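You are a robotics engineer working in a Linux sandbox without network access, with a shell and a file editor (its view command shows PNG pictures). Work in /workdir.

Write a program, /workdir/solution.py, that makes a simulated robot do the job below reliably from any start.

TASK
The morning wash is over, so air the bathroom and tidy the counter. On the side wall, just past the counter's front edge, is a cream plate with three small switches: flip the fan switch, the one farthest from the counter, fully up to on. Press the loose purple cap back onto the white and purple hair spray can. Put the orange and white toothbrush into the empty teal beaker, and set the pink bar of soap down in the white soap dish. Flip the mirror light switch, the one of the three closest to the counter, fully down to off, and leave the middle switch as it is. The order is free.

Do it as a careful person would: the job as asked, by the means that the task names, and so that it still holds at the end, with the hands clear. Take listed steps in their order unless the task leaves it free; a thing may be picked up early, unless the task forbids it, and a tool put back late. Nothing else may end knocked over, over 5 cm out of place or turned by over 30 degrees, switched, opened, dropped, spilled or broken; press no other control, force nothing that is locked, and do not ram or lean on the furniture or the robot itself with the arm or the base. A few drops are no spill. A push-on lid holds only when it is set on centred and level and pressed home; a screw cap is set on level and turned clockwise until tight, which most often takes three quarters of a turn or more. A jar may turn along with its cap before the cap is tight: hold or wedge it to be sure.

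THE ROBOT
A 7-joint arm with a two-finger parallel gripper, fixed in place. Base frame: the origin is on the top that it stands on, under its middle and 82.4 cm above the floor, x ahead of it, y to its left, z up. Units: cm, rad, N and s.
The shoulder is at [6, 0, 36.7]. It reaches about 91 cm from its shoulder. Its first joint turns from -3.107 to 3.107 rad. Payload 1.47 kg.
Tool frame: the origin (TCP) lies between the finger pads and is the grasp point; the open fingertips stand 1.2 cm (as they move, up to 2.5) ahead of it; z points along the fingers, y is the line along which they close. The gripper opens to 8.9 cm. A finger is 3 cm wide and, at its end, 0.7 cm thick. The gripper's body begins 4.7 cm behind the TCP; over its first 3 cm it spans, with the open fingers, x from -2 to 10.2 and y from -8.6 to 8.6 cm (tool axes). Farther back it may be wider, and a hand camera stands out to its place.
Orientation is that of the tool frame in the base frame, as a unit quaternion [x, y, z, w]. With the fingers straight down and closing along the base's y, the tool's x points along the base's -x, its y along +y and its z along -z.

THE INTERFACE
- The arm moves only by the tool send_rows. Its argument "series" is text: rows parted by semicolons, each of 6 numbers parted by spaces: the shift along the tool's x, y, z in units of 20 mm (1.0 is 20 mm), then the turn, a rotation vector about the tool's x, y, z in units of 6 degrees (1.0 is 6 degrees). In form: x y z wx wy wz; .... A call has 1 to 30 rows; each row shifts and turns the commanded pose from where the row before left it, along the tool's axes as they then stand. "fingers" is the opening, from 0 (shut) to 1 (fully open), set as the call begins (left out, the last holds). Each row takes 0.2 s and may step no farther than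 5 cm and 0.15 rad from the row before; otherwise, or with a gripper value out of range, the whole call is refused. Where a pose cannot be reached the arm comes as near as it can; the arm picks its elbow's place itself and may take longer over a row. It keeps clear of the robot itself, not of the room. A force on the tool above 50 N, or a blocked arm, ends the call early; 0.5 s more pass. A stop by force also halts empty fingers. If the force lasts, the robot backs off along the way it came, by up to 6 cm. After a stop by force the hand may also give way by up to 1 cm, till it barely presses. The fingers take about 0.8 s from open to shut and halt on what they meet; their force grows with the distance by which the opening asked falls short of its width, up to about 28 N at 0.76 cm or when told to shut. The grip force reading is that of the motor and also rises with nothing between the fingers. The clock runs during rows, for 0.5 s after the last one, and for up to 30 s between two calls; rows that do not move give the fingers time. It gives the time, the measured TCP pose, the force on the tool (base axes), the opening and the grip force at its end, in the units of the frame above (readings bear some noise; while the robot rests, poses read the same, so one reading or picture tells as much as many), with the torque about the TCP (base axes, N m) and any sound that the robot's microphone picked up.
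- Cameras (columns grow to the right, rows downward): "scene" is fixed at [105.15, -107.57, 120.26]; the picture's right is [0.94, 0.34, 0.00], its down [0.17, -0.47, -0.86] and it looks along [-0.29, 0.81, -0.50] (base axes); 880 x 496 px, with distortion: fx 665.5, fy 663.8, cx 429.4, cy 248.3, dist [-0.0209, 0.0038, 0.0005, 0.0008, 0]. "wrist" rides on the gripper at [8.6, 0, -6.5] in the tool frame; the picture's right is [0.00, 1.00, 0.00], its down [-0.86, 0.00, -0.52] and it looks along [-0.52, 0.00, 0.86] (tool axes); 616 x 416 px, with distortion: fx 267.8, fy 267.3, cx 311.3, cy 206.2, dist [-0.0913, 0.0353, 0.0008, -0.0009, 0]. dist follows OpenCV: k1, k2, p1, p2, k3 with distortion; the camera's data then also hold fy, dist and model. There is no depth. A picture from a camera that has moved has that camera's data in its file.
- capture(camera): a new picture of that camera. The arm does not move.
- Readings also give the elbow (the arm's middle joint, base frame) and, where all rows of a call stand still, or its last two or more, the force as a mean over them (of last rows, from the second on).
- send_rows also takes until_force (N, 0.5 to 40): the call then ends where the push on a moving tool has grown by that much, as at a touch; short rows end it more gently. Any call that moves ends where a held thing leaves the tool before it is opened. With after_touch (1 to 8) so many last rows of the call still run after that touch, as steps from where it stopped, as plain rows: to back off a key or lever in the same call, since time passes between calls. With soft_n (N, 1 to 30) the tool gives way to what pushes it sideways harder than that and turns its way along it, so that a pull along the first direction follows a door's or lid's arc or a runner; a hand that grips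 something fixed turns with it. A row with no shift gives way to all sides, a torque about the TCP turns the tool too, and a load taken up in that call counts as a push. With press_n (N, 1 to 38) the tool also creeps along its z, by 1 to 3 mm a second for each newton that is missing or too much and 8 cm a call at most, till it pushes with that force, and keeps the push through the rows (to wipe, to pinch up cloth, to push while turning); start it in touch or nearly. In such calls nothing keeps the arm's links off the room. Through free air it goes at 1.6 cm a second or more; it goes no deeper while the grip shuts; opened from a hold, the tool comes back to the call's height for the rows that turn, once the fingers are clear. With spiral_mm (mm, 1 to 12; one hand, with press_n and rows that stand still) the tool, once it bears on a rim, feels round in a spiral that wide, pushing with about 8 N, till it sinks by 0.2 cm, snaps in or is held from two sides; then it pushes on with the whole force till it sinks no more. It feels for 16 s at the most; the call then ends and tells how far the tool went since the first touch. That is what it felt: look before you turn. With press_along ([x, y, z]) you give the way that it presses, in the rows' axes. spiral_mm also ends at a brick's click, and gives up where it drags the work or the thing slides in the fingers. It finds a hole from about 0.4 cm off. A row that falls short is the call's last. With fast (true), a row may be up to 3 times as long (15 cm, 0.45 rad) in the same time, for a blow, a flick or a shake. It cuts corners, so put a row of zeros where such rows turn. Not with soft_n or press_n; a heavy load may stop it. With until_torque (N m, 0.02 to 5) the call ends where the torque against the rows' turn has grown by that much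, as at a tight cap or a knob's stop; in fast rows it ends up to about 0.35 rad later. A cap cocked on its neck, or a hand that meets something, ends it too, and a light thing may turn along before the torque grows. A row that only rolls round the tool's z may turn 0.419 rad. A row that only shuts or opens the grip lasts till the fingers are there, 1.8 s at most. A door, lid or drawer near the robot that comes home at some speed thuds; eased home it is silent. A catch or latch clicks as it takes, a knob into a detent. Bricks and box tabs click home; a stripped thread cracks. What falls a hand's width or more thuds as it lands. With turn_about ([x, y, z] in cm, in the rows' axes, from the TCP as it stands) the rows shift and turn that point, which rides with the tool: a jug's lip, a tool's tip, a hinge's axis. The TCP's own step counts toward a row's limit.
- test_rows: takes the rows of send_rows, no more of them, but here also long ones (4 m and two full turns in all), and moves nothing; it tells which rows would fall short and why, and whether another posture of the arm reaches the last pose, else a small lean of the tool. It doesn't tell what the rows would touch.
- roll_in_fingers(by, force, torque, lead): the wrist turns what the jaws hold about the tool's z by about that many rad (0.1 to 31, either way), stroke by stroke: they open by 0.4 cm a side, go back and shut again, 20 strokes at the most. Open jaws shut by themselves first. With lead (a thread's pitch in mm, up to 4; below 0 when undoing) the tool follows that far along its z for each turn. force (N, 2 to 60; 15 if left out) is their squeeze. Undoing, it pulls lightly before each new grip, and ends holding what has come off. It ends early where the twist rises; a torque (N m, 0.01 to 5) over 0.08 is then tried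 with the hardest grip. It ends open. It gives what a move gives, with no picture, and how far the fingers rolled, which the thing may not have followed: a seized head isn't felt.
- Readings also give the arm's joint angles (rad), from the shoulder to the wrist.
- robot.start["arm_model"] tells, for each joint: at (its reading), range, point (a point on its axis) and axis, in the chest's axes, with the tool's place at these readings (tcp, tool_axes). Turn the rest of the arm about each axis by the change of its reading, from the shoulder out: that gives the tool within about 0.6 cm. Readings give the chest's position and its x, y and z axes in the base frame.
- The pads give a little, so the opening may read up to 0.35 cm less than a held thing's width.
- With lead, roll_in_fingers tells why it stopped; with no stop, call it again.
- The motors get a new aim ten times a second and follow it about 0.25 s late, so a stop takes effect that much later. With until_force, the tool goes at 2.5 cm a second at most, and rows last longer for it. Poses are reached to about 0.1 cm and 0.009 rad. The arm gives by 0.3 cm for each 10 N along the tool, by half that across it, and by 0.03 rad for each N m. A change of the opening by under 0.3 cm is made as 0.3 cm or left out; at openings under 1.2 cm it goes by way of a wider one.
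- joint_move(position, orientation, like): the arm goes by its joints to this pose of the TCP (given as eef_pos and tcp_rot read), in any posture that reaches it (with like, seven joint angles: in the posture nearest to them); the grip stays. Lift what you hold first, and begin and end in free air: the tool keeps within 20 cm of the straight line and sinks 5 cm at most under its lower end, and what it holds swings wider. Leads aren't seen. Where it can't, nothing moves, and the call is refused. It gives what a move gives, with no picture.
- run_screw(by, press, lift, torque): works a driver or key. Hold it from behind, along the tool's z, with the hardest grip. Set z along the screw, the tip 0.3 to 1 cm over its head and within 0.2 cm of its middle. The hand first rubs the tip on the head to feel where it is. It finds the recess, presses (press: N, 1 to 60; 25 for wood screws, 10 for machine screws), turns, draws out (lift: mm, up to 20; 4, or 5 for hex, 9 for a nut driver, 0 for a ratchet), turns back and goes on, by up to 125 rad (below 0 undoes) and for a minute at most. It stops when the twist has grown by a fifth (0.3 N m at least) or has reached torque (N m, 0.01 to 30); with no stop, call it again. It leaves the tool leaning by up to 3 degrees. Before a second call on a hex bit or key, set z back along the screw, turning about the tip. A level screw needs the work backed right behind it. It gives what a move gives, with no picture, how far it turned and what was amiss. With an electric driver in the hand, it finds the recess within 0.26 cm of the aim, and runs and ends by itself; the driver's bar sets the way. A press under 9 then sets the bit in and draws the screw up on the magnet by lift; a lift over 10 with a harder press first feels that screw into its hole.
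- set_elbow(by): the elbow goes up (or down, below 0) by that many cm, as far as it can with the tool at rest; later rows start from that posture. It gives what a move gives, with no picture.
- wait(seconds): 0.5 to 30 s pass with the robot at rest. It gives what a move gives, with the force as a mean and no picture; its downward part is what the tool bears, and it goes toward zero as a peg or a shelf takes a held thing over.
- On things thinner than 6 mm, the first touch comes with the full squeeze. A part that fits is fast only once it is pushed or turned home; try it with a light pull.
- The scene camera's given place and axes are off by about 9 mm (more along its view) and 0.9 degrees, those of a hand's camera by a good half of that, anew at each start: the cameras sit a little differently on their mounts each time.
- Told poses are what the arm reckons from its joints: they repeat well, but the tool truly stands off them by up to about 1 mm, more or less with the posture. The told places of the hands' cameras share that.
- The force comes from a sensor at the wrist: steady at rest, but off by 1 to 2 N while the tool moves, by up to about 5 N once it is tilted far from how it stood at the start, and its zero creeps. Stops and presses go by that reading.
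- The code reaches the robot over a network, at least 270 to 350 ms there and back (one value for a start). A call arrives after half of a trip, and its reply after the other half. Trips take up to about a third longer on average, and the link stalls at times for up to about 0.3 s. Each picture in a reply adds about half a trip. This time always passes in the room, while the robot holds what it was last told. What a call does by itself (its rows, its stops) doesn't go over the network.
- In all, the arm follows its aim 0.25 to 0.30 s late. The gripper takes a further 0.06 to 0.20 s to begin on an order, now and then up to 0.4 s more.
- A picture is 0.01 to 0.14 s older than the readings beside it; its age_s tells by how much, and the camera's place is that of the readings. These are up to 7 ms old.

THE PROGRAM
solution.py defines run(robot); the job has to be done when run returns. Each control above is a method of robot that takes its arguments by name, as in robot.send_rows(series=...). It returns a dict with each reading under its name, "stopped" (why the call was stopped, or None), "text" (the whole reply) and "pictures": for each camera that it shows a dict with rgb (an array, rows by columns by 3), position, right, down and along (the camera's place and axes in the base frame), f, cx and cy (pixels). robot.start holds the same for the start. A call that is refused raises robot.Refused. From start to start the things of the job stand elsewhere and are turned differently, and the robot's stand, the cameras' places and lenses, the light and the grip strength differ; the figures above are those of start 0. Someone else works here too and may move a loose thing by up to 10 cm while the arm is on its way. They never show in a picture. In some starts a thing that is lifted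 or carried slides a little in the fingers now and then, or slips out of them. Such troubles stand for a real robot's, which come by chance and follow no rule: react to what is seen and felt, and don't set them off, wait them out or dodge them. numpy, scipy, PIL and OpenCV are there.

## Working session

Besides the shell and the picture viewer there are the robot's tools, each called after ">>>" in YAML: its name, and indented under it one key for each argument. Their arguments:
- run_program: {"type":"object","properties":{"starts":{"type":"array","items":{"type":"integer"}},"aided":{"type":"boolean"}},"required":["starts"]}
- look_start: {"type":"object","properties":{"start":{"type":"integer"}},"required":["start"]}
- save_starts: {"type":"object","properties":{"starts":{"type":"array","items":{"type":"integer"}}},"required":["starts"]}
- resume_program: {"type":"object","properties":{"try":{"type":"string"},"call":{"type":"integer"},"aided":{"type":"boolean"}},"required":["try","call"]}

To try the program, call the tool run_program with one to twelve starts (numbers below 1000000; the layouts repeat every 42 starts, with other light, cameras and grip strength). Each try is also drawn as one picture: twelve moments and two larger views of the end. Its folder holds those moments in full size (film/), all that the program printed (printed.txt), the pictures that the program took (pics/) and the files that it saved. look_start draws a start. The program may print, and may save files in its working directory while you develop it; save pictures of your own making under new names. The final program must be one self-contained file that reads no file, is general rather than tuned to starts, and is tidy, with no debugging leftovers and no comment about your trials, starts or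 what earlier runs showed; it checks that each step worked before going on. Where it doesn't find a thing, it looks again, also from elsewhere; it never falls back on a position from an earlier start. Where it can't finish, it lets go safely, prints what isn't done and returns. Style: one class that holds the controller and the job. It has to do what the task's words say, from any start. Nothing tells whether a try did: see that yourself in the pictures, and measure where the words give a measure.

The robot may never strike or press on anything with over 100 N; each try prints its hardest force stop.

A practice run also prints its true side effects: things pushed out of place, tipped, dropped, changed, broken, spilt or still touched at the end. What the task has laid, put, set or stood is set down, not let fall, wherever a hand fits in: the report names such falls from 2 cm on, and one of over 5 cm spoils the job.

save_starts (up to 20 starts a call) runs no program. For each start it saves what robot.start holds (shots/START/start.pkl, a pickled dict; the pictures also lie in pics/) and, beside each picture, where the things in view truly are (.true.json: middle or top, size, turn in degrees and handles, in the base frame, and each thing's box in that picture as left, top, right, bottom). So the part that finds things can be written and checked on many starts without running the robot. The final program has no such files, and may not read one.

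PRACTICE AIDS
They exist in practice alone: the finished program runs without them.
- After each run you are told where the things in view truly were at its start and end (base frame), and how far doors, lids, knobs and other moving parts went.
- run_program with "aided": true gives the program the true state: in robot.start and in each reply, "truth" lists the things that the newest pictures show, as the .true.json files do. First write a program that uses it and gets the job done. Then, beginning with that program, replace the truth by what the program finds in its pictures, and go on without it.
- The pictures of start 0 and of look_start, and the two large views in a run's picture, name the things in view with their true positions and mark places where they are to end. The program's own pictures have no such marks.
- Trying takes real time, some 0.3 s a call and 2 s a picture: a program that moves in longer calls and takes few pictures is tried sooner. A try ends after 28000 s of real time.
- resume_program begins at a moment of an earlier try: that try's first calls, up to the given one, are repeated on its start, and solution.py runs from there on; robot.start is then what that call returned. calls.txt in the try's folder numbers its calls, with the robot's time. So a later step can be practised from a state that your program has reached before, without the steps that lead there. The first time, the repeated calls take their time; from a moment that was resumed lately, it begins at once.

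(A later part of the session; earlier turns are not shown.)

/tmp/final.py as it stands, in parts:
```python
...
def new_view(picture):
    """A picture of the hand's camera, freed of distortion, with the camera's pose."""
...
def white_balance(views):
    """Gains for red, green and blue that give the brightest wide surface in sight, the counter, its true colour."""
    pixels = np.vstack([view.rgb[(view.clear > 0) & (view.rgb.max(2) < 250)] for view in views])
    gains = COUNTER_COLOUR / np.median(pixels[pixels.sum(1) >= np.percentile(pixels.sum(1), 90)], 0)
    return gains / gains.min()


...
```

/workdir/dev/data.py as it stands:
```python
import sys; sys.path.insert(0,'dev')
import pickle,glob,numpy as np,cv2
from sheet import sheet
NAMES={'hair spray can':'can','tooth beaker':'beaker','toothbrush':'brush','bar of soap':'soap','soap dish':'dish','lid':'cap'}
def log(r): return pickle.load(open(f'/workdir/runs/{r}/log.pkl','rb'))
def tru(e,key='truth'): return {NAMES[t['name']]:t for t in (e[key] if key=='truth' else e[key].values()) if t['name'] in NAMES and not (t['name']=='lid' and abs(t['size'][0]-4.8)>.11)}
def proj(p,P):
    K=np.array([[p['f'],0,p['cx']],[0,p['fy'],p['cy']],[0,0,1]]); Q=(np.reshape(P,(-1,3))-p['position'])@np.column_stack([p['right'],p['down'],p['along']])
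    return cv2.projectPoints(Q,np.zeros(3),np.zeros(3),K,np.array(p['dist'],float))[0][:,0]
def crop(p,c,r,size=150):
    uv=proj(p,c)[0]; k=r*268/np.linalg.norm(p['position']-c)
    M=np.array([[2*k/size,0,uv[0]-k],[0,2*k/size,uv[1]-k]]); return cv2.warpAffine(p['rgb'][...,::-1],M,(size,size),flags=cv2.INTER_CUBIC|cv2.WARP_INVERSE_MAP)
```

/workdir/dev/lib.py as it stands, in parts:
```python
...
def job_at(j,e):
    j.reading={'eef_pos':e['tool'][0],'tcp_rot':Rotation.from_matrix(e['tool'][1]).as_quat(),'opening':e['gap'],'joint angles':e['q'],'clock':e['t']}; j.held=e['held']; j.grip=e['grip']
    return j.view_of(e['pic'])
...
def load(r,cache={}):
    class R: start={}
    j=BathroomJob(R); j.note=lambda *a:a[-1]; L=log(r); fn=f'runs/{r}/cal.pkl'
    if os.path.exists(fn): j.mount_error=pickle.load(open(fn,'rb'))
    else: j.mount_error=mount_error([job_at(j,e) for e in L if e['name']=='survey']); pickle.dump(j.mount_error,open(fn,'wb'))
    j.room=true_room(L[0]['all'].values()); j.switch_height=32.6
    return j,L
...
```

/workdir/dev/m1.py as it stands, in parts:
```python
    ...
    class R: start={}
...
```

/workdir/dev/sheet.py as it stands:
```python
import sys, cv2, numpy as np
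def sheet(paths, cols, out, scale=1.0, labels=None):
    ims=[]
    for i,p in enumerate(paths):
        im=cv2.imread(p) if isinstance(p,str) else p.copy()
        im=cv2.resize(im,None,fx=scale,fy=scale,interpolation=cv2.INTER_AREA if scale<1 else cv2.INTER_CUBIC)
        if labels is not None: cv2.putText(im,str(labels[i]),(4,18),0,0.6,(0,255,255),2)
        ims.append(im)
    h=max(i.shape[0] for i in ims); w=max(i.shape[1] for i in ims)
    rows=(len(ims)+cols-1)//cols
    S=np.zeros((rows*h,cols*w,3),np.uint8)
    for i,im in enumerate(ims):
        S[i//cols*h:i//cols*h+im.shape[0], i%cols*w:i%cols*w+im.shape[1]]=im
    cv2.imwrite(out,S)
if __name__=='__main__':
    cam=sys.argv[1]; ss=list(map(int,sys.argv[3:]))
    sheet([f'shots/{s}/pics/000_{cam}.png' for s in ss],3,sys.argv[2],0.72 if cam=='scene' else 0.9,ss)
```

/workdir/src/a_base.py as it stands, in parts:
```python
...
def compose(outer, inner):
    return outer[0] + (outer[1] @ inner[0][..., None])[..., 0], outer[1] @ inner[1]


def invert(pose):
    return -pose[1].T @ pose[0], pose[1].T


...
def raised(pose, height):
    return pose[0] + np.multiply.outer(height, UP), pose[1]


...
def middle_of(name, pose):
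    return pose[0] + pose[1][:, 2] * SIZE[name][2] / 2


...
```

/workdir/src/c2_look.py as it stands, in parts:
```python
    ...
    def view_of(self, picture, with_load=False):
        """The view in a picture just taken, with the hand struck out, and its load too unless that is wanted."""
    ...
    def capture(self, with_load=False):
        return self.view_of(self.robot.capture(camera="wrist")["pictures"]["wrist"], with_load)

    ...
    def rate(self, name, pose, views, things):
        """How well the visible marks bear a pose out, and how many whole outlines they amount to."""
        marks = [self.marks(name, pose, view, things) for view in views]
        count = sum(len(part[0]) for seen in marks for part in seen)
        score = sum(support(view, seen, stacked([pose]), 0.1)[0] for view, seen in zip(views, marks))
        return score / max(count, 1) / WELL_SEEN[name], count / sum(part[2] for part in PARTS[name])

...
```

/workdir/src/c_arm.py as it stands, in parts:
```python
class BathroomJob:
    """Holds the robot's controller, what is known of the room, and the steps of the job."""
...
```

```bash
cd /workdir && python3 -c "
import cv2,numpy as np
ims=[cv2.imread(f'runs/063_start224/pics/{n}_wrist.png') for n in (407,428,513,534)]
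cv2.imwrite('view/a.png',np.vstack([np.hstack(ims[:2]),np.hstack(ims[2:])]))"
```

```text
(no output)
```

View /workdir/view/a.png

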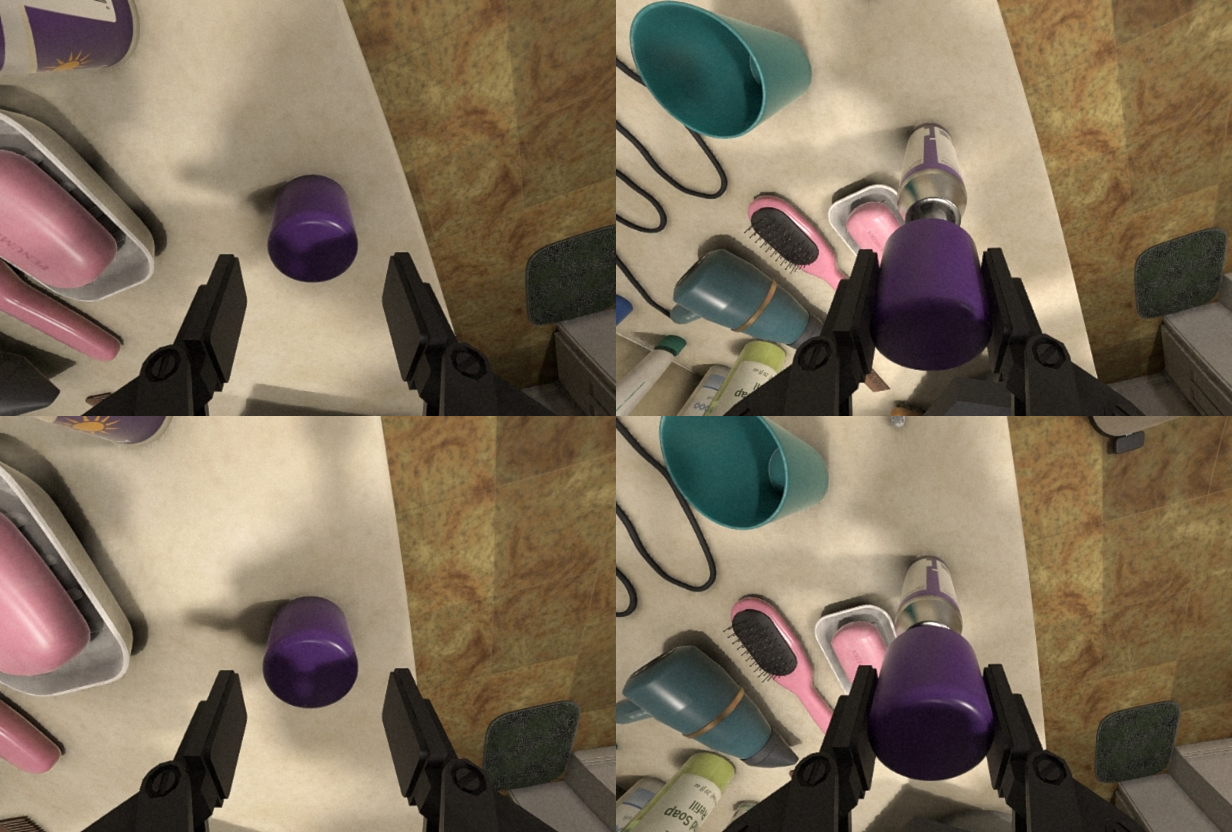

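```bash
cd /workdir && for n in 400 404 407 420 424 428 507 510 513 527 530 534; do python3 - <<E
import json,numpy as np
d=json.load(open('runs/063_start224/pics/${n}_wrist.json'))
r,dn,a=map(np.array,(d['right'],d['down'],d['along']))
y=r; z=-0.516*dn+0.857*a; x=np.cross(y,z)
p=np.array(d['position'])-8.6*x+6.5*z
print($n,d['position'],'tcp',p.round(2),'z',z.round(3),'x',x.round(2))
E
done; cat dev/rec.py dev/watch.py; cat dev/state.py | head -60
```

```text
400 [45.45, 26.09, 29.57] tcp [37.37 23.11 23.08] z [-0.    -0.003 -1.   ] x [ 0.94  0.34 -0.  ]
404 [45.51, 26.14, 19.49] tcp [37.43 23.16 12.99] z [ 0.    -0.002 -1.   ] x [ 0.94  0.34 -0.  ]
407 [45.58, 26.05, 14.59] tcp [37.47 23.14  8.1 ] z [-0.001 -0.002 -1.   ] x [ 0.94  0.34 -0.  ]
420 [52.07, 39.42, 29.57] tcp [44.   36.46 23.06] z [ 0.002 -0.004 -1.   ] x [0.94 0.34 0.  ]
424 [52.1, 39.52, 27.37] tcp [43.96 36.6  20.93] z [-0.008  0.002 -1.   ] x [ 0.94  0.34 -0.01]
428 [52.04, 39.54, 27.31] tcp [43.97 36.58 20.8 ] z [ 0.002 -0.004 -1.   ] x [0.94 0.34 0.  ]
507 [44.2, 27.21, 29.6] tcp [37.29 23.17 22.38] z [ 0.078  0.039 -0.997] x [0.86 0.5  0.09]
510 [43.99, 27.05, 19.51] tcp [37.07 23.01 12.29] z [ 0.077  0.039 -0.997] x [0.86 0.5  0.09]
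513 [43.87, 26.89, 14.55] tcp [36.94 22.82  7.36] z [ 0.073  0.038 -0.997] x [0.86 0.5  0.08]
527 [50.89, 40.32, 30.34] tcp [43.94 36.29 23.15] z [ 0.072  0.041 -0.997] x [0.86 0.5  0.08]
530 [50.78, 40.34, 28.23] tcp [43.89 36.32 20.97] z [ 0.08   0.043 -0.996] x [0.86 0.5  0.09]
534 [50.95, 40.37, 28.12] tcp [44.   36.34 20.93] z [ 0.072  0.041 -0.997] x [0.86 0.5  0.08]

class Recorder:
    def __init__(s,robot): s.r=robot; s.start=robot.start; s.Refused=robot.Refused; s.f=open('trace.txt','w'); s.n=0; s.t=0
    def __getattr__(s,name):
        def call(**k):
            import sys
            who='<'.join(f.f_code.co_name for f in [sys._getframe(i) for i in (1,2,3)])
            o={a:b for a,b in k.items() if a in('fingers','until_force','press_n','soft_n')}
            if 'like' in k: o=np.array(k['like'])
            try: r=getattr(s.r,name)(**k)
            except s.Refused as e: s.f.write('- %.0f REFUSED %s %s %s %s\n'%(s.t,name,o,np.array(k.get('position',0)),e)); s.f.flush(); raise
            s.n+=1; s.t=r.get('clock',s.t)
            if 'eef_pos' in r: s.f.write('%d %.0f %s %s %s p%s q%s F%s g%.2f %s\n'%(s.n,r['clock'],who,name[:4],o if len(o) else '',np.array(r['eef_pos']),np.array(r['joint angles']),np.array(r['ft_force']),r['opening'],(r['stopped'] or '')[:70]+str(r.get('sound') or '')))
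            else: s.f.write('%d %s %s %s\n'%(s.n,who,name,r['text'][:200].replace('\n',' ') if name=='test_rows' else ''))
            s.f.flush(); return r
        return call

import pickle
np.set_printoptions(precision=2,suppress=True,linewidth=170)
NAMES={'hair spray can':'can','tooth beaker':'beaker','toothbrush':'brush','bar of soap':'soap','soap dish':'dish','lid':'cap'}
class Dev(BathroomJob):
    log=[]; said=[]; T={}; f=open('notes.txt','w')
    def note(s,*a):
        t=' '.join(['%.0f'%s.reading['clock']]+[str(np.round(v,2)) if not isinstance(v,str) else v for v in a])
        s.f.write(t+'\n'); s.f.flush()
        if a[0] in('SETBACK','again') and len(s.said)<3: s.said.append(t); print(t)
        return a[-1]
    def take_truth(s,tr):
        for t in tr:
            k=NAMES.get(t['name'])
            if k=='cap' and abs(t['size'][0]-4.8)>.11: continue
            old=s.T.get(t['name']); s.T[t['name']]=t
            if k and k==s.held:
                e=compose(s.tool,s.grip); c=e[0]+e[1][:,2]*SIZE[k][2]/2; d=s.tool[1].T@(np.array(t['centre'])-c); dt=t['tilt']-np.degrees(np.arccos(np.clip(e[1][2,2],-1,1)))
                s.note('T held',k,d,dt)
            elif k and old and np.linalg.norm(np.subtract(t['centre'],old['centre']))>.6: s.note('T MOVED',k,np.subtract(t['centre'],old['centre']),'tilt',t['tilt'],'tcp',s.tool[0]-old['centre'])
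    def errors(s):
        e={k:np.linalg.norm((s.things[k][0]-s.T[n]['centre'])[:2]) for n,k in NAMES.items() if k in s.things and n in s.T}
        s.note('T err',' '.join('%s %.2f'%i for i in e.items()))
    def capture(s,with_load=False):
        import sys
        r=s.robot.capture(camera='wrist'); s.take_truth(r.get('truth',()))
        who={'survey':'start','check_beaker':'check_beaker','views_from':'lever' if sys._getframe(2).f_code.co_name=='lever_state' else 'survey'}.get(sys._getframe(1).f_code.co_name,sys._getframe(3).f_code.co_name)
        s.log.append(dict(name=who,pic=r['pictures']['wrist'],tool=s.tool,gap=s.gap,held=s.held,grip=s.grip,truth=r.get('truth',()),q=s.reading['joint angles'],t=s.reading['clock'],all=dict(s.T),things=dict(s.things),room=s.room,mount=s.mount_error))
        s.note('pic',len(s.log)-1,who)
        return s.view_of(r['pictures']['wrist'],with_load)
    def survey(s):
        s.take_truth(s.robot.start.get('truth',())); BathroomJob.survey(s); s.errors(); s.room_error()
    def room_error(s):
        f=s.T.get('fan switch')
        if f: Y=unit(f['axis']); o=(np.array(f['pivot'])+4.6*Y)*FLAT; s.note('T room',(s.room[0]-o)@s.room[1]+(s.switch_height-32.6)*UP,np.degrees(s.room[1][:,0]@Y))
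    def lever_state(s,l): r=BathroomJob.lever_state(s,l); s.room_error(); return r
    def look(s): v=BathroomJob.look(s); s.errors(); return v
def run(robot):
    j=Dev(Recorder(robot))
    try: j.run()
    finally: pickle.dump(j.log,open('log.pkl','wb'))
# usage: state.py RUN pic_index [held grip_pic]  -> prints a 'restore(j)' function
import sys,pickle,numpy as np
L=pickle.load(open(f'/workdir/runs/{sys.argv[1]}/log.pkl','rb')); e=L[int(sys.argv[2])]
def lit(p): return '(np.array(%r),np.array(%r))'%(np.round(p[0],4).tolist(),np.round(p[1],6).tolist())
print('\ndef restore(j):')
print('    j.things={%s}'%','.join('%r:%s'%(k,lit(p)) for k,p in e['things'].items()))
print('    j.room=%s; j.mount_error=%s'%(lit(e['room']),lit(e['mount'])))
if len(sys.argv)>3: print('    j.held=%r; j.things.pop(j.held,None); j.grip=%s'%(sys.argv[3],lit(L[int(sys.argv[4])]['grip'])))
```

```bash
cd /workdir && cat > solution.py <<'E'
import numpy as np
from scipy.spatial.transform import Rotation
np.set_printoptions(precision=2,suppress=True)
def show(r,robot):
    c=robot.capture(camera='wrist')
    p=np.array(r['eef_pos']); R=Rotation.from_quat(r['tcp_rot']).as_matrix()
    print('tcp',p,'gap',r['opening'],'F',r['ft_force'],'stopped',r['stopped'],r.get('sound'))
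    for t in c['truth']:
        if t['name'] in('lid','hair spray can') and np.linalg.norm(np.array(t['centre'])-p)<20: print('  ',t['name'],t['centre'],'tilt',t['tilt'],'in tool',R.T@(np.array(t['centre'])-p),t['size'])
def run(robot):
    r=robot.wait(seconds=0.5); show(r,robot)
    r=robot.send_rows(series='; '.join(['0 0 0.2 0 0 0']*8),until_force=3.5); r=robot.wait(seconds=.5); show(r,robot)
    for i in range(4):
        r=robot.send_rows(series='; '.join(['0 0 0.06 0 0 0']*5),until_force=2.5); r2=robot.wait(seconds=.5); r2['stopped']=r['stopped']; show(r2,robot)
E
```

```text
(no output)
```

>>> resume_program:
  try: "063_start224"
  call: 380
  aided: true

```text
start 224: the program ran to its end; ended at 702 s after 17 calls; force stops 0; side effects: hair spray/cap is still touched; picture: runs/064_start224/film.png
truly, at the start (base frame, cm): fan switch middle [92.0, 40.2, 32.0], turned to -26.0 degrees (shut -26.0, open 26.0); hair spray can middle [44.0, 36.3, 7.7], turned -69.0 degrees; toothbrush middle [62.3, 50.7, 0.8], turned -145.0 degrees; tooth beaker middle [46.9, 52.2, 5.0], turned -64.0 degrees; bar of soap middle [14.1, 23.0, 1.5], turned 24.0 degrees; soap dish middle [32.5, 38.2, 1.2], turned 45.0 degrees; mirror light switch middle [85.5, 46.7, 33.2], turned to 26.0 degrees (shut -26.0, open 26.0)
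truly, at the end (base frame, cm): fan switch middle [92.0, 40.2, 33.2], turned to 25.9 degrees (shut -26.0, open 26.0); hair spray can middle [44.0, 36.5, 7.7], turned -69.0 degrees; toothbrush middle [62.3, 50.7, 0.8], turned -145.0 degrees; tooth beaker middle [46.5, 51.8, 5.0], turned -64.0 degrees; bar of soap middle [32.6, 38.3, 2.4], turned 45.0 degrees; soap dish middle [32.5, 38.2, 1.2], turned 45.0 degrees; mirror light switch middle [85.5, 46.7, 32.0], turned to -26.0 degrees (shut -26.0, open 26.0); lid middle [44.0, 36.6, 14.5], turned 31.0 degrees; hairbrush middle [24.0, 44.6, 2.0], turned 49.0 degrees; hair dryer middle [11.3, 56.0, 2.6], turned -9.0 degrees; top right drawer middle [44.6, 55.8, -15.2], slid to 0.0 (shut 0.0, open 42.0); dryer nozzle middle [10.4, 44.0, 2.8], turned -9.0 degrees; hair dryer cord middle [31.5, 71.8, 1.8]; hair dryer switch middle [10.1, 59.0, 2.3], slid to -0.0 (shut 0.0, open 3.0); hair dryer plug middle [50.9, 79.2, 19.6], turned -45.0 degrees
truly, parts that move: fan switch turns from -26 (shut) to 26 (open) degrees: -26 at the start, -26 to 26 on the way, 25.9 at the end; mirror light switch turns from -26 (shut) to 26 (open) degrees: 26 at the start, -26 to 26 on the way, -26 at the end; hair dryer switch slides from 0 (shut) to 30 (open) mm: -0 at the start, -0 to -0 on the way, -0 at the end; ceiling light switch turns from -26 (shut) to 26 (open) degrees: 26 at the start, 26 to 26 on the way, 26 at the end; right cupboard door turns from 0 (shut) to 105 (open) degrees: 0 at the start, 0 to 0 on the way, 0 at the end; top right drawer slides from 0 (shut) to 420 (open) mm: 0 at the start, 0 to 0 on the way, 0 at the end; middle right drawer slides from 0 (shut) to 420 (open) mm: 0 at the start, 0 to 0 on the way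, 0 at the end
tcp [43.97 36.59 20.72] gap 4.48 F [0.7, 0.0, 0.6] stopped None None
   hair spray can [44.0, 36.3, 7.7] tilt 0 in tool [-0.09  0.23 13.02] [4.8, 4.8, 15.4]
   lid [44.0, 36.6, 19.6] tilt 0 in tool [ 0.03 -0.    1.12] [4.8, 4.8, 4.3]
tcp [43.98 36.59 17.58] gap 4.69 F [0.6, 0.0, 0.6] stopped None None
   hair spray can [44.0, 36.3, 7.7] tilt 0 in tool [-0.09  0.24  9.88] [4.8, 4.8, 15.4]
   lid [44.0, 36.5, 16.5] tilt 0 in tool [-0.01  0.09  1.08] [4.8, 4.8, 4.3]
tcp [44.02 36.6  16.97] gap 4.69 F [0.5, 0.0, 0.6] stopped None None
   hair spray can [44.0, 36.3, 7.7] tilt 0 in tool [-0.13  0.24  9.27] [4.8, 4.8, 15.4]
   lid [44.0, 36.6, 15.9] tilt 0 in tool [-0.02 -0.01  1.07] [4.8, 4.8, 4.3]
tcp [43.99 36.6  16.39] gap 4.69 F [0.7, -0.2, 0.7] stopped None None
   hair spray can [44.0, 36.3, 7.7] tilt 0 in tool [-0.1   0.25  8.69] [4.8, 4.8, 15.4]
   lid [44.0, 36.6, 15.3] tilt 0 in tool [ 0.01 -0.    1.09] [4.8, 4.8, 4.3]
tcp [44.01 36.59 15.77] gap 4.69 F [0.5, -0.2, 0.3] stopped None None
   hair spray can [44.0, 36.5, 7.7] tilt 0 in tool [-0.05  0.05  8.07] [4.8, 4.8, 15.4]
   lid [44.0, 36.6, 14.7] tilt 0 in tool [-0.01 -0.02  1.07] [4.8, 4.8, 4.3]
tcp [44.05 36.59 15.62] gap 4.69 F [0.6, -0.2, 0.7] stopped stopped in row 3: the force on the tool changed by as much as was asked; the commanded pose now lies on the row's line, as far along as the tool got None
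   hair spray can [44.0, 36.5, 7.7] tilt 0 in tool [-0.09  0.03  7.92] [4.8, 4.8, 15.4]
   lid [44.0, 36.6, 14.5] tilt 0 in tool [-0.05 -0.03  1.12] [4.8, 4.8, 4.3]
```

```bash
cd /workdir && cp old/solution_063.py solution.py && python3 - <<'E'
import glob,re,numpy as np
for f in sorted(glob.glob('runs/*/notes.txt')):
    last=None
    for l in open(f):
        m=re.match(r'(\d+) T held (\w+) \[(.*?)\] (\S+)',l)
        if m:
            d=np.array(m[3].split(),float)
            if np.linalg.norm(d)>.55 and m[2]!='brush' or np.linalg.norm(d)>.9:
                if last is None or last[0]!=m[2] or np.linalg.norm(last[1]-d)>.4: print(f[5:-10],m[1],m[2],d,m[4])
                last=m[2],d
E
```

```text
029_start57 295 soap [ 0.55 -0.04 -0.3 ] 3.82
042_start41 294 soap [ 0.29 -0.03  1.24] 5.79
043_start1000 138 soap [ 0.32 -0.04  1.42] 6.87
043_start1001 586 brush [-1.68 -0.    0.62] 0.08
043_start1002 137 soap [0.18 0.   0.53] 6.8
043_start1004 256 cap [-0.23 -0.01  0.72] -0.35
043_start1011 382 cap [-0.36  0.11  1.01] -0.14
043_start1013 411 cap [ 0.07 -0.03  0.61] 1.91
044_start1020 118 soap [-0.3  -0.01  1.27] 0.85
044_start1021 432 brush [-1.25 -0.24  0.41] -0.01
044_start1022 556 brush [2.07 0.03 0.06] 0.0
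044_start1026 265 cap [-0.2  -0.05  1.13] -0.06
044_start1026 478 brush [ 1.49 -0.08  0.6 ] 0.36
044_start1028 458 cap [-0.11 -0.03 -0.72] 4.84
044_start1030 288 brush [ 0.07 -0.04  1.26] 10.67
050_start1021 196 soap [ 0.41 -0.13  0.67] 5.82
050_start2030 289 soap [-0.07  0.    0.58] 5.95
051_start3024 204 soap [ 1.05 -0.01  1.45] 16.98
061_start3271 328 soap [ 0.65 -0.04  1.54] 6.78
```

```bash
cd /workdir && awk '$1>=395 && $1<=475' runs/044_start1028/notes.txt | cut -c1-200 | head -60; cat > solution.py <<'E'
import numpy as np
from scipy.spatial.transform import Rotation
np.set_printoptions(precision=2,suppress=True)
def show(robot):
    r=robot.wait(seconds=0.5)
    c=robot.capture(camera='wrist')
    p=np.array(r['eef_pos']); R=Rotation.from_quat(r['tcp_rot']).as_matrix()
    print('tcp',p,'gap',r['opening'],'F',r['ft_force'])
    for t in c['truth']:
        if t['name'] in('lid',) and np.linalg.norm(np.array(t['centre'])-p)<20: print('  ',t['name'],t['centre'],'tilt',t['tilt'],'in tool',R.T@(np.array(t['centre'])-p),t['size'])
def run(robot):
    show(robot)
    robot.send_rows(series='0 0 0 0 0 0',fingers=0); show(robot)
    robot.send_rows(series='; '.join(['0 0 -0.25 0 0 0']*6),until_force=15); show(robot)
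    robot.send_rows(series='; '.join(['0 0 -0.75 0 0 0']*10)); show(robot)
E
```

```text
398 T MOVED brush [ 62.3 -25.4  -9. ] tilt 0 tcp [ 17.74 -37.78  19.11]
398 pic 40 find
402 pic 41 find
411 pic 42 find
411 examine [0.38 0.87 0.87 0.38 0.48] 6.0
411 shade 1 0.14
411 shade 1 0.3
411 shade -1 0.5
411 plan cap lay_down cap 2.1
421 pic 43 check_plan
421 look beaker 0.0 0.0 [0. 0. 0.]
421 look can 0.0 0.0 [0. 0. 0.]
421 look brush 0.0 0.0 [0. 0. 0.]
421 look dish 0.96 0.43 [-0.1  0.   0. ]
421 look cap 0.83 1.0 [ 0.  -0.1  0. ]
421 T err can 0.43 beaker 0.34 brush 0.26 soap 0.22 dish 0.12 cap 2.42
428 pic 44 check_plan
428 look beaker 0.0 0.0 [0. 0. 0.]
428 look can 0.0 0.0 [0. 0. 0.]
428 look brush 0.0 0.0 [0. 0. 0.]
428 look dish 1.08 0.47 [-0.1 -0.3  0. ]
428 look cap 0.95 1.0 [-0.1  -0.05  0.  ]
428 T err can 0.43 beaker 0.34 brush 0.26 soap 0.22 dish 0.12 cap 2.51
433 pic 45 check_plan
433 look beaker 0.0 0.0 [0. 0. 0.]
433 look can 0.0 0.0 [0. 0. 0.]
433 look brush 0.0 0.0 [0. 0. 0.]
433 look dish 1.11 0.26 [-0.2  0.2  0. ]
433 look cap 0.8 1.0 [-0.15  0.1   0.  ]
433 T err can 0.43 beaker 0.34 brush 0.26 soap 0.22 dish 0.12 cap 2.51
443 gap 4.52
458 T held cap [-0.11 -0.03 -0.72] 4.84
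458 pic 46 check_plan
458 look beaker 0.94 0.85 [0.35 0.2  0.  ]
458 look can 0.0 0.0 [0. 0. 0.]
458 look brush 0.0 0.0 [0. 0. 0.]
458 look dish 1.11 0.16 [-0.05  0.3   0.  ]
458 T err can 0.43 beaker 0.07 brush 0.26 soap 0.22 dish 0.12
464 T held cap [-0.23 -0.03 -0.96] 5.84
464 pic 47 check_plan
464 look beaker 0.93 0.57 [-0.1  -0.05  0.  ]
464 look can 0.0 0.0 [0. 0. 0.]
464 look brush 0.0 0.0 [0. 0. 0.]
464 look dish 1.11 0.17 [0.   0.35 0.  ]
464 T err can 0.43 beaker 0.07 brush 0.26 soap 0.22 dish 0.12
```

>>> resume_program:
  try: "063_start224"
  call: 364
  aided: true

```text
start 224: the program ran to its end; ended at 670 s after 11 calls; force stops 0; side effects: hair spray/cap is still touched; picture: runs/065_start224/film.png
truly, at the start (base frame, cm): fan switch middle [92.0, 40.2, 32.0], turned to -26.0 degrees (shut -26.0, open 26.0); hair spray can middle [44.0, 36.3, 7.7], turned -69.0 degrees; toothbrush middle [62.3, 50.7, 0.8], turned -145.0 degrees; tooth beaker middle [46.9, 52.2, 5.0], turned -64.0 degrees; bar of soap middle [14.1, 23.0, 1.5], turned 24.0 degrees; soap dish middle [32.5, 38.2, 1.2], turned 45.0 degrees; mirror light switch middle [85.5, 46.7, 33.2], turned to 26.0 degrees (shut -26.0, open 26.0)
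truly, at the end (base frame, cm): fan switch middle [92.0, 40.2, 33.2], turned to 25.9 degrees (shut -26.0, open 26.0); hair spray can middle [44.0, 36.3, 7.7], turned -69.0 degrees; toothbrush middle [62.3, 50.7, 0.8], turned -145.0 degrees; tooth beaker middle [46.5, 51.8, 5.0], turned -64.0 degrees; bar of soap middle [32.6, 38.3, 2.4], turned 45.0 degrees; soap dish middle [32.5, 38.2, 1.2], turned 45.0 degrees; mirror light switch middle [85.5, 46.7, 32.0], turned to -26.0 degrees (shut -26.0, open 26.0); lid middle [37.3, 23.1, 20.6], turned 31.0 degrees; hairbrush middle [24.0, 44.6, 2.0], turned 49.0 degrees; dryer nozzle middle [10.4, 44.0, 2.8], turned -9.0 degrees; hair dryer middle [11.3, 56.0, 2.6], turned -9.0 degrees
truly, parts that move: fan switch turns from -26 (shut) to 26 (open) degrees: -26 at the start, -26 to 26 on the way, 25.9 at the end; mirror light switch turns from -26 (shut) to 26 (open) degrees: 26 at the start, -26 to 26 on the way, -26 at the end; hair dryer switch slides from 0 (shut) to 30 (open) mm: -0 at the start, -0 to -0 on the way, -0 at the end; ceiling light switch turns from -26 (shut) to 26 (open) degrees: 26 at the start, 26 to 26 on the way, 26 at the end; right cupboard door turns from 0 (shut) to 105 (open) degrees: 0 at the start, 0 to 0 on the way, 0 at the end; top right drawer slides from 0 (shut) to 420 (open) mm: 0 at the start, 0 to 0 on the way, 0 at the end; middle right drawer slides from 0 (shut) to 420 (open) mm: 0 at the start, 0 to 0 on the way, 0 at the end
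tcp [37.35 23.19  3.98] gap 6.23 F [0.7, -0.2, 0.5]
   lid [37.3, 23.2, 2.1] tilt 0 in tool [-0.04 -0.03  1.88] [4.8, 4.8, 4.3]
tcp [37.34 23.2   3.99] gap 4.48 F [0.5, -0.2, 0.9]
   lid [37.3, 23.2, 2.1] tilt 0 in tool [-0.03 -0.02  1.89] [4.8, 4.8, 4.3]
tcp [37.39 23.22  6.91] gap 4.48 F [0.7, 0.0, 0.3]
   lid [37.4, 23.2, 5.6] tilt 0 in tool [0.01 0.02 1.31] [4.8, 4.8, 4.3]
tcp [37.37 23.17 21.93] gap 4.48 F [0.6, -0.2, 0.4]
   lid [37.3, 23.1, 20.6] tilt 0 in tool [-0.09  0.04  1.33] [4.8, 4.8, 4.3]
```

```bash
cd /workdir && cp old/solution_063.py solution.py; for r in 043_start1001 044_start1021 044_start1022 044_start1026 044_start1030; do echo == $r; grep -E "SETBACK|again|T held brush| off|touch" runs/$r/notes.txt | cut -c1-150 | tail -9; done; grep -n "touch_down\|def sag" -r src | cut -c1-170; grep -n "def bring_home" -A50 src/e_job.py
```

```text
== 043_start1001
513 off 0.09
567 touch 0.0
586 T held brush [-1.68 -0.    0.62] 0.08
592 T held brush [-1.67 -0.09  0.63] 1.0
605 off 1.77
605 T held brush [-1.64 -0.09  0.66] 0.14
625 SETBACK the hand has no room to bring the soap to the dish
625 SETBACK the hand has no room to bring the soap to the dish
625 SETBACK the hand has no room to bring the soap to the dish
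== 044_start1021
359 off 0.1
414 touch -0.01
432 T held brush [-1.25 -0.24  0.41] -0.01
438 T held brush [-1.25 -0.21  0.42] -0.12
454 off 1.26
454 T held brush [-1.19 -0.21  0.42] 0.04
475 SETBACK the soap is not to be seen
512 SETBACK the soap is not to be seen
549 SETBACK the soap is not to be seen
== 044_start1022
483 off 0.08
538 touch -0.01
556 T held brush [2.07 0.03 0.06] 0.0
562 T held brush [ 2.05  0.03 -0.04] 0.0
575 off 2.02
575 T held brush [ 2.02  0.08 -0.07] 0.0
596 SETBACK the soap is not to be seen
635 SETBACK the soap is not to be seen
670 SETBACK the soap is not to be seen
== 044_start1026
339 SETBACK the brush is no longer where it was
376 touch 0.01
394 T held brush [ 0.22 -0.02 -0.12] 1.8
401 T held brush [ 0.21  0.06 -0.1 ] 1.75
460 touch -0.01
478 T held brush [ 1.49 -0.08  0.6 ] 0.36
485 T held brush [ 1.57 -0.08  0.59] 0.74
498 off 1.59
498 T held brush [ 1.46 -0.1   0.6 ] -0.34
== 044_start1030
311 again the beaker is no longer where it was
325 T held brush [ 0.12 -0.03  1.32] 10.49
332 T held brush [ 0.08 -0.1   1.35] 10.68
338 T held brush [ 0.09 -0.11  1.36] 10.24
355 off 0.28
355 T held brush [ 0.11 -0.11  1.32] 9.62
376 SETBACK the hand has no room to bring the soap to the dish
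376 SETBACK the hand has no room to bring the soap to the dish
376 SETBACK the hand has no room to bring the soap to the dish
src/c2_look.py:138:    def sag(self):
src/e_job.py:23:    def touch_down(self, pose, touch=3.0):
src/e_job.py:34:        elif abs(self.note("touch", self.touch_down(compose(start, hold)))) > 0.6:
src/e_job.py:74:            self.touch_down(down)
src/e_job.py:87:        if self.note("down", self.touch_down(self.tool_for(goal))) > 2.5:
src/e_job.py:111:        self.touch_down(self.tool_for(goal))
src/e_job.py:118:            self.touch_down(pose)
src/e_job.py:196:        off = self.seat_cap(over_home(0), sag) if name == "cap" else self.touch_down(over_home(0), 2.5)
src/e_job.py:211:            off = self.touch_down(pose, 2.5)
src/e_job.py:233:            self.touch_down(raised(self.tool, -0.6), 2.5)
176:    def bring_home(self, name):
177-        """Carry the held thing over its home and lower it till the home bears it.
178-
179-        Gives the upward force on the tool as it was just before.
180-        """
181-        planned, home = dict(self.things), HOME[name]
182-        cost = self.handling(name, planned, self.homes(name, planned), stacked([invert(self.grip)]), True)[0]
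183-        if not np.isfinite(cost.min()):
184-            raise Setback(f"the {name} can't be brought to the {home} as it is held")
185-
186-        def over_home(height):
187-            return raised(self.tool_for(picked(self.homes(name, self.things), cost.argmin())), height)
188-
189-        self.travel(over_home(CRUISE - CAP_SEAT * (name == "cap")))
190-        for height in {"cap": (4.5, 4.5), "soap": (9.0, 4.0, 4.0), "brush": (11.5, 11.5)}[name]:
191-            self.check_plan(planned)
192-            self.move(over_home(self.tool[0][2] - over_home(0)[0][2]), over_home(height))
193-        load = self.rest(1.5)[2]
194-        # A thing that has slid down in the fingers comes to rest that much earlier. Only the cap has no room for doubt.
195-        sag = self.sag() if name == "cap" else {"soap": 1.4, "brush": 3.0}[name]
196-        off = self.seat_cap(over_home(0), sag) if name == "cap" else self.touch_down(over_home(0), 2.5)
197-        if not -0.6 < self.note("off", off) < sag + 0.95:
198-            raise Setback(f"the {name} did not come to rest in its place")
199-        if name == "brush":
200-            self.check_beaker(off)
201-        return load
202-
203-    def seat_cap(self, pose, sag):
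204-        """Lower the cap over the can's top. Gives how far over the pose it comes to rest.
205-
206-        Where its rim lands on the can instead and doesn't slide on under a light push, the torque tells on which
207-        side it bears, and the cap is moved that way.
208-        """
209-        for _ in range(7):
210-            force, torque = self.rest(1.0), np.array(self.reading["wrist_torque"])
211-            off = self.touch_down(pose, 2.5)
212-            if not 0.95 < off - sag < 4:
213-                break
214-            push = self.bear_down(*[self.tool] * 8) - force
215-            if self.tool[0][2] < pose[0][2] + off - 0.3:
216-                pose = self.tool[0] * FLAT + pose[0][2] * UP, pose[1]
217-                self.glide(raised(self.tool, 0.3), pace=0.3)
218-                continue
219-            rim = self.tool[1] @ self.grip[0]
220-            twist = 100 * (np.array(self.reading["wrist_torque"]) - torque) - np.cross(rim, push)
221-            self.note("rim", off, np.cross(UP, twist))
222-            pose = pose[0] + unit(np.cross(UP, twist)) * (0.3 if off - sag < 2.6 else 0.7), pose[1]
223-            self.glide(raised(self.tool, 1.0), pace=0.3)
224-            self.move(raised(pose, off + 1.0), pace=0.2)
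225-        return off
226-
```

```bash
cd /workdir && sed -n 130,150p src/c2_look.py; cat dev/stub.py | head -30; ls runs/*/log.pkl | wc -l; ls runs/*/log.pkl | sed 's/_start.*//' | sort | uniq -c | tail -12; cat dev/lib.py | head -40
```

```text
                pose, quality, share = self.fit(name, known, [view], self.others(name))
                self.note("look", name, quality, share, pose[0] - known[0])
                if quality > SEEN and share > 0.7:
                    self.things[name] = pose
                elif min(in_sight, share) > 0.35 and quality < GONE * 0.75 ** self.false_alarms[name]:
                    self.forget(name, known[0])
        return view

    def sag(self):
        """How far the held thing is seen to have slid down in the fingers; 0 where that isn't clear."""
        view, sags = self.capture(with_load=True), np.r_[0, np.arange(0.6, 2.3, 0.1)]
        poses = [raised(compose(self.tool, self.grip), -sag) for sag in sags]
        quality = [self.rate(self.held, pose, [view], None)[0] for pose in poses]
        self.note("sag", sags[np.argmax(quality)], max(quality), quality[0])
        return sags[np.argmax(quality)] if max(quality) > quality[0] + 0.25 else 0.0

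    def check_beaker(self, off):
        """Make sure that the held brush stands in the beaker.

        It must not have sunk to the counter's level, and the beaker's colour has to show between the fingers.
        """

import pickle, traceback
np.set_printoptions(precision=2,suppress=True,linewidth=170)
NAMES={'hair spray can':'can','tooth beaker':'beaker','toothbrush':'brush','bar of soap':'soap','soap dish':'dish','lid':'cap'}
CAM=np.column_stack([[0,1,0],[-np.cos(CAMERA_LEAN),0,-np.sin(CAMERA_LEAN)],[-np.sin(CAMERA_LEAN),0,np.cos(CAMERA_LEAN)]])
class Dev(BathroomJob):
    log=[]; said=[]; T={}; f=open('notes.txt','w')
    def note(s,*a):
        t=' '.join(['%.0f'%s.reading['clock']]+[str(np.round(v,2)) if not isinstance(v,str) else v for v in a])
        s.f.write(t+'\n'); s.f.flush()
        if a[0] in('SETBACK','again') and len(s.said)<4: s.said.append(t); print(t)
        return a[-1]
    def take_truth(s,tr):
        for t in tr:
            k=NAMES.get(t['name'])
            if k=='cap' and abs(t['size'][0]-4.8)>.11: continue
            s.T[t['name']]=t
            if k:
                if k==s.held:
                    e=compose(s.tool,s.grip); c=e[0]+e[1][:,2]*SIZE[k][2]/2; d=s.tool[1].T@(np.array(t['centre'])-c); dt=t['tilt']-np.degrees(np.arccos(e[1][2,2]))
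                    if np.linalg.norm(d)>(.25 if k!='brush' else .6) or abs(dt)>3:
                        s.note('SLID',k,d,dt)
                        if abs(dt)<3: s.grip=(s.grip[0]+d,s.grip[1])
                    continue
                new=(np.array(t['centre'])*FLAT+t['foot_top_z'][0]*UP*(t['foot_top_z'][0]>.5),spin(2,0 if k in ROUND else np.radians(t['yaw'])))
                if k=='brush' and t['centre'][2]>6: new=(np.array(t['centre']),spin(1,-np.pi/2))
                if k in s.things:
                    if np.linalg.norm(new[0]-s.things[k][0])>.6 and t['centre'][2]<8.5: s.note('MOVED',k,new[0]-s.things[k][0],t['tilt'],'tcp dist',np.linalg.norm(s.tool[0]-new[0]))
                    if k=='dish': new=s.nearest_alike(k,new,s.things[k][1])
                elif s.log: s.note('FOUND',k,(new[0]-s.room[0])@s.room[1],t['tilt'])
185
      6 runs/041
      1 runs/042
     12 runs/043
     12 runs/044
     12 runs/050
     12 runs/051
     12 runs/052
     12 runs/053
      1 runs/057
      4 runs/058
     12 runs/060
      6 runs/061
import sys,time,pickle,glob; sys.path.insert(0,'dev')
import os
for _f in ('a_base','b_see'): exec(open(f'/workdir/src/{_f}.py').read())
if os.path.exists('/workdir/src/c2_look.py'): exec(''.join(open(f'/workdir/src/{f}.py').read() for f in ('c_arm','c2_look','d_plan','e_job')))
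_init=BathroomJob.__init__; _S0=pickle.load(open('/workdir/shots/0/start.pkl','rb'))
def _new(s,robot):
    if 'pictures' in robot.start: return _init(s,robot)
    st=robot.start; robot.start={**st,'pictures':_S0['pictures']}; _init(s,robot); robot.start=st; s.reading=st; s.gains=np.ones(3)
BathroomJob.__init__=_new
from sheet import sheet
from data import log,tru,NAMES
np.set_printoptions(precision=2,suppress=True,linewidth=170)
def true_room(T):
    f=[t for t in T if t['name']=='fan switch'][0]; Y=unit(f['axis']); X=np.cross(Y,UP); return (np.array(f['pivot'])+4.6*Y)*FLAT,np.column_stack([X,Y,UP])
RUNS=[f'023_start{s}' for s in (0,)]+[f'024_start{s}' for s in (10,11,14,17,22,32,40,36,6,21,12)]
def job_at(j,e):
    j.reading={'eef_pos':e['tool'][0],'tcp_rot':Rotation.from_matrix(e['tool'][1]).as_quat(),'opening':e['gap'],'joint angles':e['q'],'clock':e['t']}; j.held=e['held']; j.grip=e['grip']
    return j.view_of(e['pic'])
def tpose(k,t):
    return np.array(t['centre'])*FLAT+t['foot_top_z'][0]*UP*(t['foot_top_z'][0]>.5),spin(2,0 if k in ROUND else np.radians(t['yaw']))
def load(r,cache={}):
    class R: start={}
    j=BathroomJob(R); j.note=lambda *a:a[-1]; L=log(r); fn=f'runs/{r}/cal.pkl'
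    if os.path.exists(fn): j.mount_error=pickle.load(open(fn,'rb'))
    else: j.mount_error=mount_error([job_at(j,e) for e in L if e['name']=='survey']); pickle.dump(j.mount_error,open(fn,'wb'))
    j.room=true_room(L[0]['all'].values()); j.switch_height=32.6
    return j,L
def err(k,p,t):
    q=BathroomJob.nearest_alike(k,p,t[1]); return np.r_[(q[0]-t[0])[:2],np.degrees(wrap(heading(q[1])-heading(t[1])))]
def overlay(j,v,k,pose,size=300,things=None,r=None,edges=False):
    c=pose[0]+pose[1][:,2]*(SIZE[k][2]/2 if k in SIZE else 0); uv,d=project(v,c); h=(r or max(SIZE.get(k,(9,))[0]*1.3,SIZE.get(k,(0,0,0))[2]*.7))*268/max(d,5); z=size/2/h
    rgb=v.rgb[...,::-1].copy(); rgb[v.clear==0]//=2
    if edges: rgb[np.linalg.norm(edge_field(v,None,0),axis=-1)>.3]=(255,128,0)
    im=cv2.warpAffine(rgb,np.array([[z,0,size/2-z*uv[0]],[0,z,size/2-z*uv[1]]]),(size,size),flags=cv2.INTER_CUBIC)
    for P,n,col in j.marks(k,pose,v,things):
        for p in (project(v,pose[0]+P@pose[1].T)[0]-uv)*z+size/2: cv2.circle(im,np.int32(p*16).tolist(),16,(0,255,0) if col else (0,0,255),-1,cv2.LINE_AA,4)
    return im
```

```bash
cd /workdir && cat > dev/v6.py <<'E'
exec(open('/workdir/dev/lib.py').read())
import json
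S=np.r_[0,np.arange(0.6,2.3,0.1),-np.arange(0.5,1.5,0.1)]
def curve(j,pic):
    v=j.view_of(pic,True); return np.array([j.rate('cap',raised(compose(j.tool,j.grip),-s),[v],None)[0] for s in S])
class R: start={}
for fn in sorted(glob.glob('runs/0[56]*/log.pkl')):
    L=pickle.load(open(fn,'rb'))
    for e in L:
        if e['name']=='put_home' and e['held']=='cap':
            j=BathroomJob(R); j.note=lambda *a:a[-1]; j.mount_error=e['mount']; job_at(j,e)
            j.gains=white_balance([new_view(x['pic']) for x in L if x['name']=='survey'] or [new_view(e['pic'])])
            q=curve(j,e['pic']); t=[t for t in e['truth'] if t['name']=='lid' and abs(t['size'][0]-4.8)<.11]
            tr=middle_of('cap',compose(j.tool,j.grip))[2]-t[0]['centre'][2] if t else np.nan
            # pretend it has risen by 0.75: believe it lower
            g=j.grip; j.grip=compose(invert(j.tool),raised(compose(j.tool,g),-0.75)); q2=curve(j,e['pic'])
            print(fn[5:-8],'true %.2f q0 %.2f best %.1f +%.2f | neg +%.2f || risen: best %.1f +%.2f'%(tr,q[0],S[q.argmax()],q.max()-q[0],q[S<0].max()-q[0],S[q2.argmax()],q2.max()-q2[0]))
E
python3 dev/v6.py
```

```text
050_start1021 true 0.06 q0 0.85 best 0.0 +0.00 | neg +-0.54 || risen: best -0.7 +0.48
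050_start1030 true 0.02 q0 0.80 best 0.0 +0.00 | neg +-0.41 || risen: best -0.7 +0.44
050_start2008 true -0.10 q0 0.38 best -0.5 +0.37 | neg +0.37 || risen: best -1.2 +0.62
050_start2018 true -0.02 q0 0.87 best 0.0 +0.00 | neg +-0.50 || risen: best -0.7 +0.48
050_start2030 true -0.03 q0 0.78 best 0.0 +0.00 | neg +-0.39 || risen: best -0.6 +0.55
050_start2034 true -0.03 q0 0.59 best 0.0 +0.00 | neg +-0.32 || risen: best -0.6 +0.47
050_start2038 true 0.04 q0 0.83 best 0.0 +0.00 | neg +-0.44 || risen: best -0.6 +0.46
050_start2044 true 0.07 q0 0.64 best 0.0 +0.00 | neg +-0.39 || risen: best -0.7 +0.46
050_start2067 true 0.03 q0 0.83 best 0.0 +0.00 | neg +-0.55 || risen: best -0.6 +0.27
050_start2071 true 0.03 q0 0.86 best 0.0 +0.00 | neg +-0.51 || risen: best -0.7 +0.51
050_start2088 true 0.00 q0 0.96 best 0.0 +0.00 | neg +-0.12 || risen: best -0.8 +0.39
050_start2092 true -0.01 q0 0.79 best 0.0 +0.00 | neg +-0.44 || risen: best -0.6 +0.22
051_start3028 true -0.03 q0 1.03 best 0.0 +0.00 | neg +-0.65 || risen: best -0.8 +0.46
051_start3030 true -0.04 q0 0.94 best 0.0 +0.00 | neg +-0.57 || risen: best -0.8 +0.35
051_start3034 true 0.01 q0 0.51 best 0.6 +0.38 | neg +-0.08 || risen: best 0.0 +0.00
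051_start3035 true 0.00 q0 0.92 best 0.0 +0.00 | neg +-0.45 || risen: best -0.6 +0.43
051_start3036 true 0.06 q0 0.90 best 0.0 +0.00 | neg +-0.48 || risen: best -0.7 +0.48
051_start3038 true -0.02 q0 0.75 best 0.0 +0.00 | neg +-0.36 || risen: best -0.6 +0.48
051_start3039 true -0.06 q0 0.85 best 0.0 +0.00 | neg +-0.50 || risen: best -0.6 +0.52
051_start3041 true -0.03 q0 0.84 best 0.0 +0.00 | neg +-0.46 || risen: best -0.8 +0.45
051_start3045 true -0.00 q0 0.69 best 0.0 +0.00 | neg +-0.30 || risen: best -0.6 +0.40
051_start3050 true -0.05 q0 0.63 best 0.0 +0.00 | neg +-0.30 || risen: best -0.8 +0.30
051_start3063 true -0.04 q0 0.60 best 0.0 +0.00 | neg +-0.23 || risen: best -0.6 +0.42
052_start3067 true 0.01 q0 0.79 best 0.0 +0.00 | neg +-0.48 || risen: best -0.6 +0.43
052_start3068 true 0.02 q0 0.78 best 0.0 +0.00 | neg +-0.37 || risen: best -0.7 +0.44
052_start3069 true 0.04 q0 0.93 best 0.0 +0.00 | neg +-0.36 || risen: best -0.7 +0.55
052_start3071 true 0.03 q0 0.79 best 0.0 +0.00 | neg +-0.54 || risen: best -0.7 +0.44
052_start3073 true -0.04 q0 0.68 best 0.0 +0.00 | neg +-0.40 || risen: best -0.7 +0.36
052_start3082 true -0.03 q0 0.51 best 0.0 +0.00 | neg +-0.26 || risen: best -0.6 +0.44
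052_start3085 true 0.05 q0 0.53 best 0.0 +0.00 | neg +-0.45 || risen: best -0.8 +0.28
052_start3086 true -0.03 q0 0.75 best 0.0 +0.00 | neg +-0.62 || risen: best -0.7 +0.55
052_start3089 true 0.04 q0 0.63 best 0.0 +0.00 | neg +-0.38 || risen: best -0.7 +0.45
052_start3091 true 0.02 q0 0.74 best 0.0 +0.00 | neg +-0.47 || risen: best -0.7 +0.43
052_start3093 true -0.35 q0 0.23 best 0.6 +0.10 | neg +0.06 || risen: best -1.1 +0.21
053_start2055 true 0.02 q0 0.71 best 0.0 +0.00 | neg +-0.41 || risen: best -0.7 +0.49
053_start3074 true 0.01 q0 0.79 best 0.6 +0.01 | neg +-0.36 || risen: best -0.5 +0.30
053_start3132 true 0.02 q0 0.74 best 0.0 +0.00 | neg +-0.55 || risen: best -0.7 +0.55
053_start3137 true -0.38 q0 0.31 best -0.5 +0.12 | neg +0.12 || risen: best -1.1 +0.39
053_start3139 true -0.04 q0 0.83 best 0.0 +0.00 | neg +-0.46 || risen: best -0.7 +0.48
053_start3140 true -0.04 q0 0.49 best 0.0 +0.00 | neg +-0.34 || risen: best -0.7 +0.35
053_start3141 true 0.03 q0 0.79 best 0.0 +0.00 | neg +-0.46 || risen: best -0.6 +0.32
053_start3143 true -0.01 q0 0.79 best 0.0 +0.00 | neg +-0.58 || risen: best -0.8 +0.46
053_start3144 true -0.03 q0 0.63 best 0.6 +0.03 | neg +-0.34 || risen: best -0.5 +0.40
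053_start3145 true 0.04 q0 1.01 best 0.0 +0.00 | neg +-0.54 || risen: best -0.7 +0.54
053_start3146 true 0.01 q0 0.81 best 0.0 +0.00 | neg +-0.51 || risen: best -0.7 +0.42
053_start57 true -0.03 q0 0.73 best 0.0 +0.00 | neg +-0.43 || risen: best -0.6 +0.45
057_start132 true -0.06 q0 0.95 best 0.0 +0.00 | neg +-0.58 || risen: best -0.7 +0.40
058_start132 true -0.00 q0 0.77 best 0.0 +0.00 | neg +-0.44 || risen: best -0.6 +0.33
058_start2088 true -0.06 q0 0.37 best 0.7 +0.00 | neg +-0.09 || risen: best -0.5 +0.03
058_start3045 true 0.05 q0 0.50 best 0.0 +0.00 | neg +-0.11 || risen: best -0.5 +0.40
058_start3156 true 0.03 q0 0.81 best 0.0 +0.00 | neg +-0.38 || risen: best -0.7 +0.59
```

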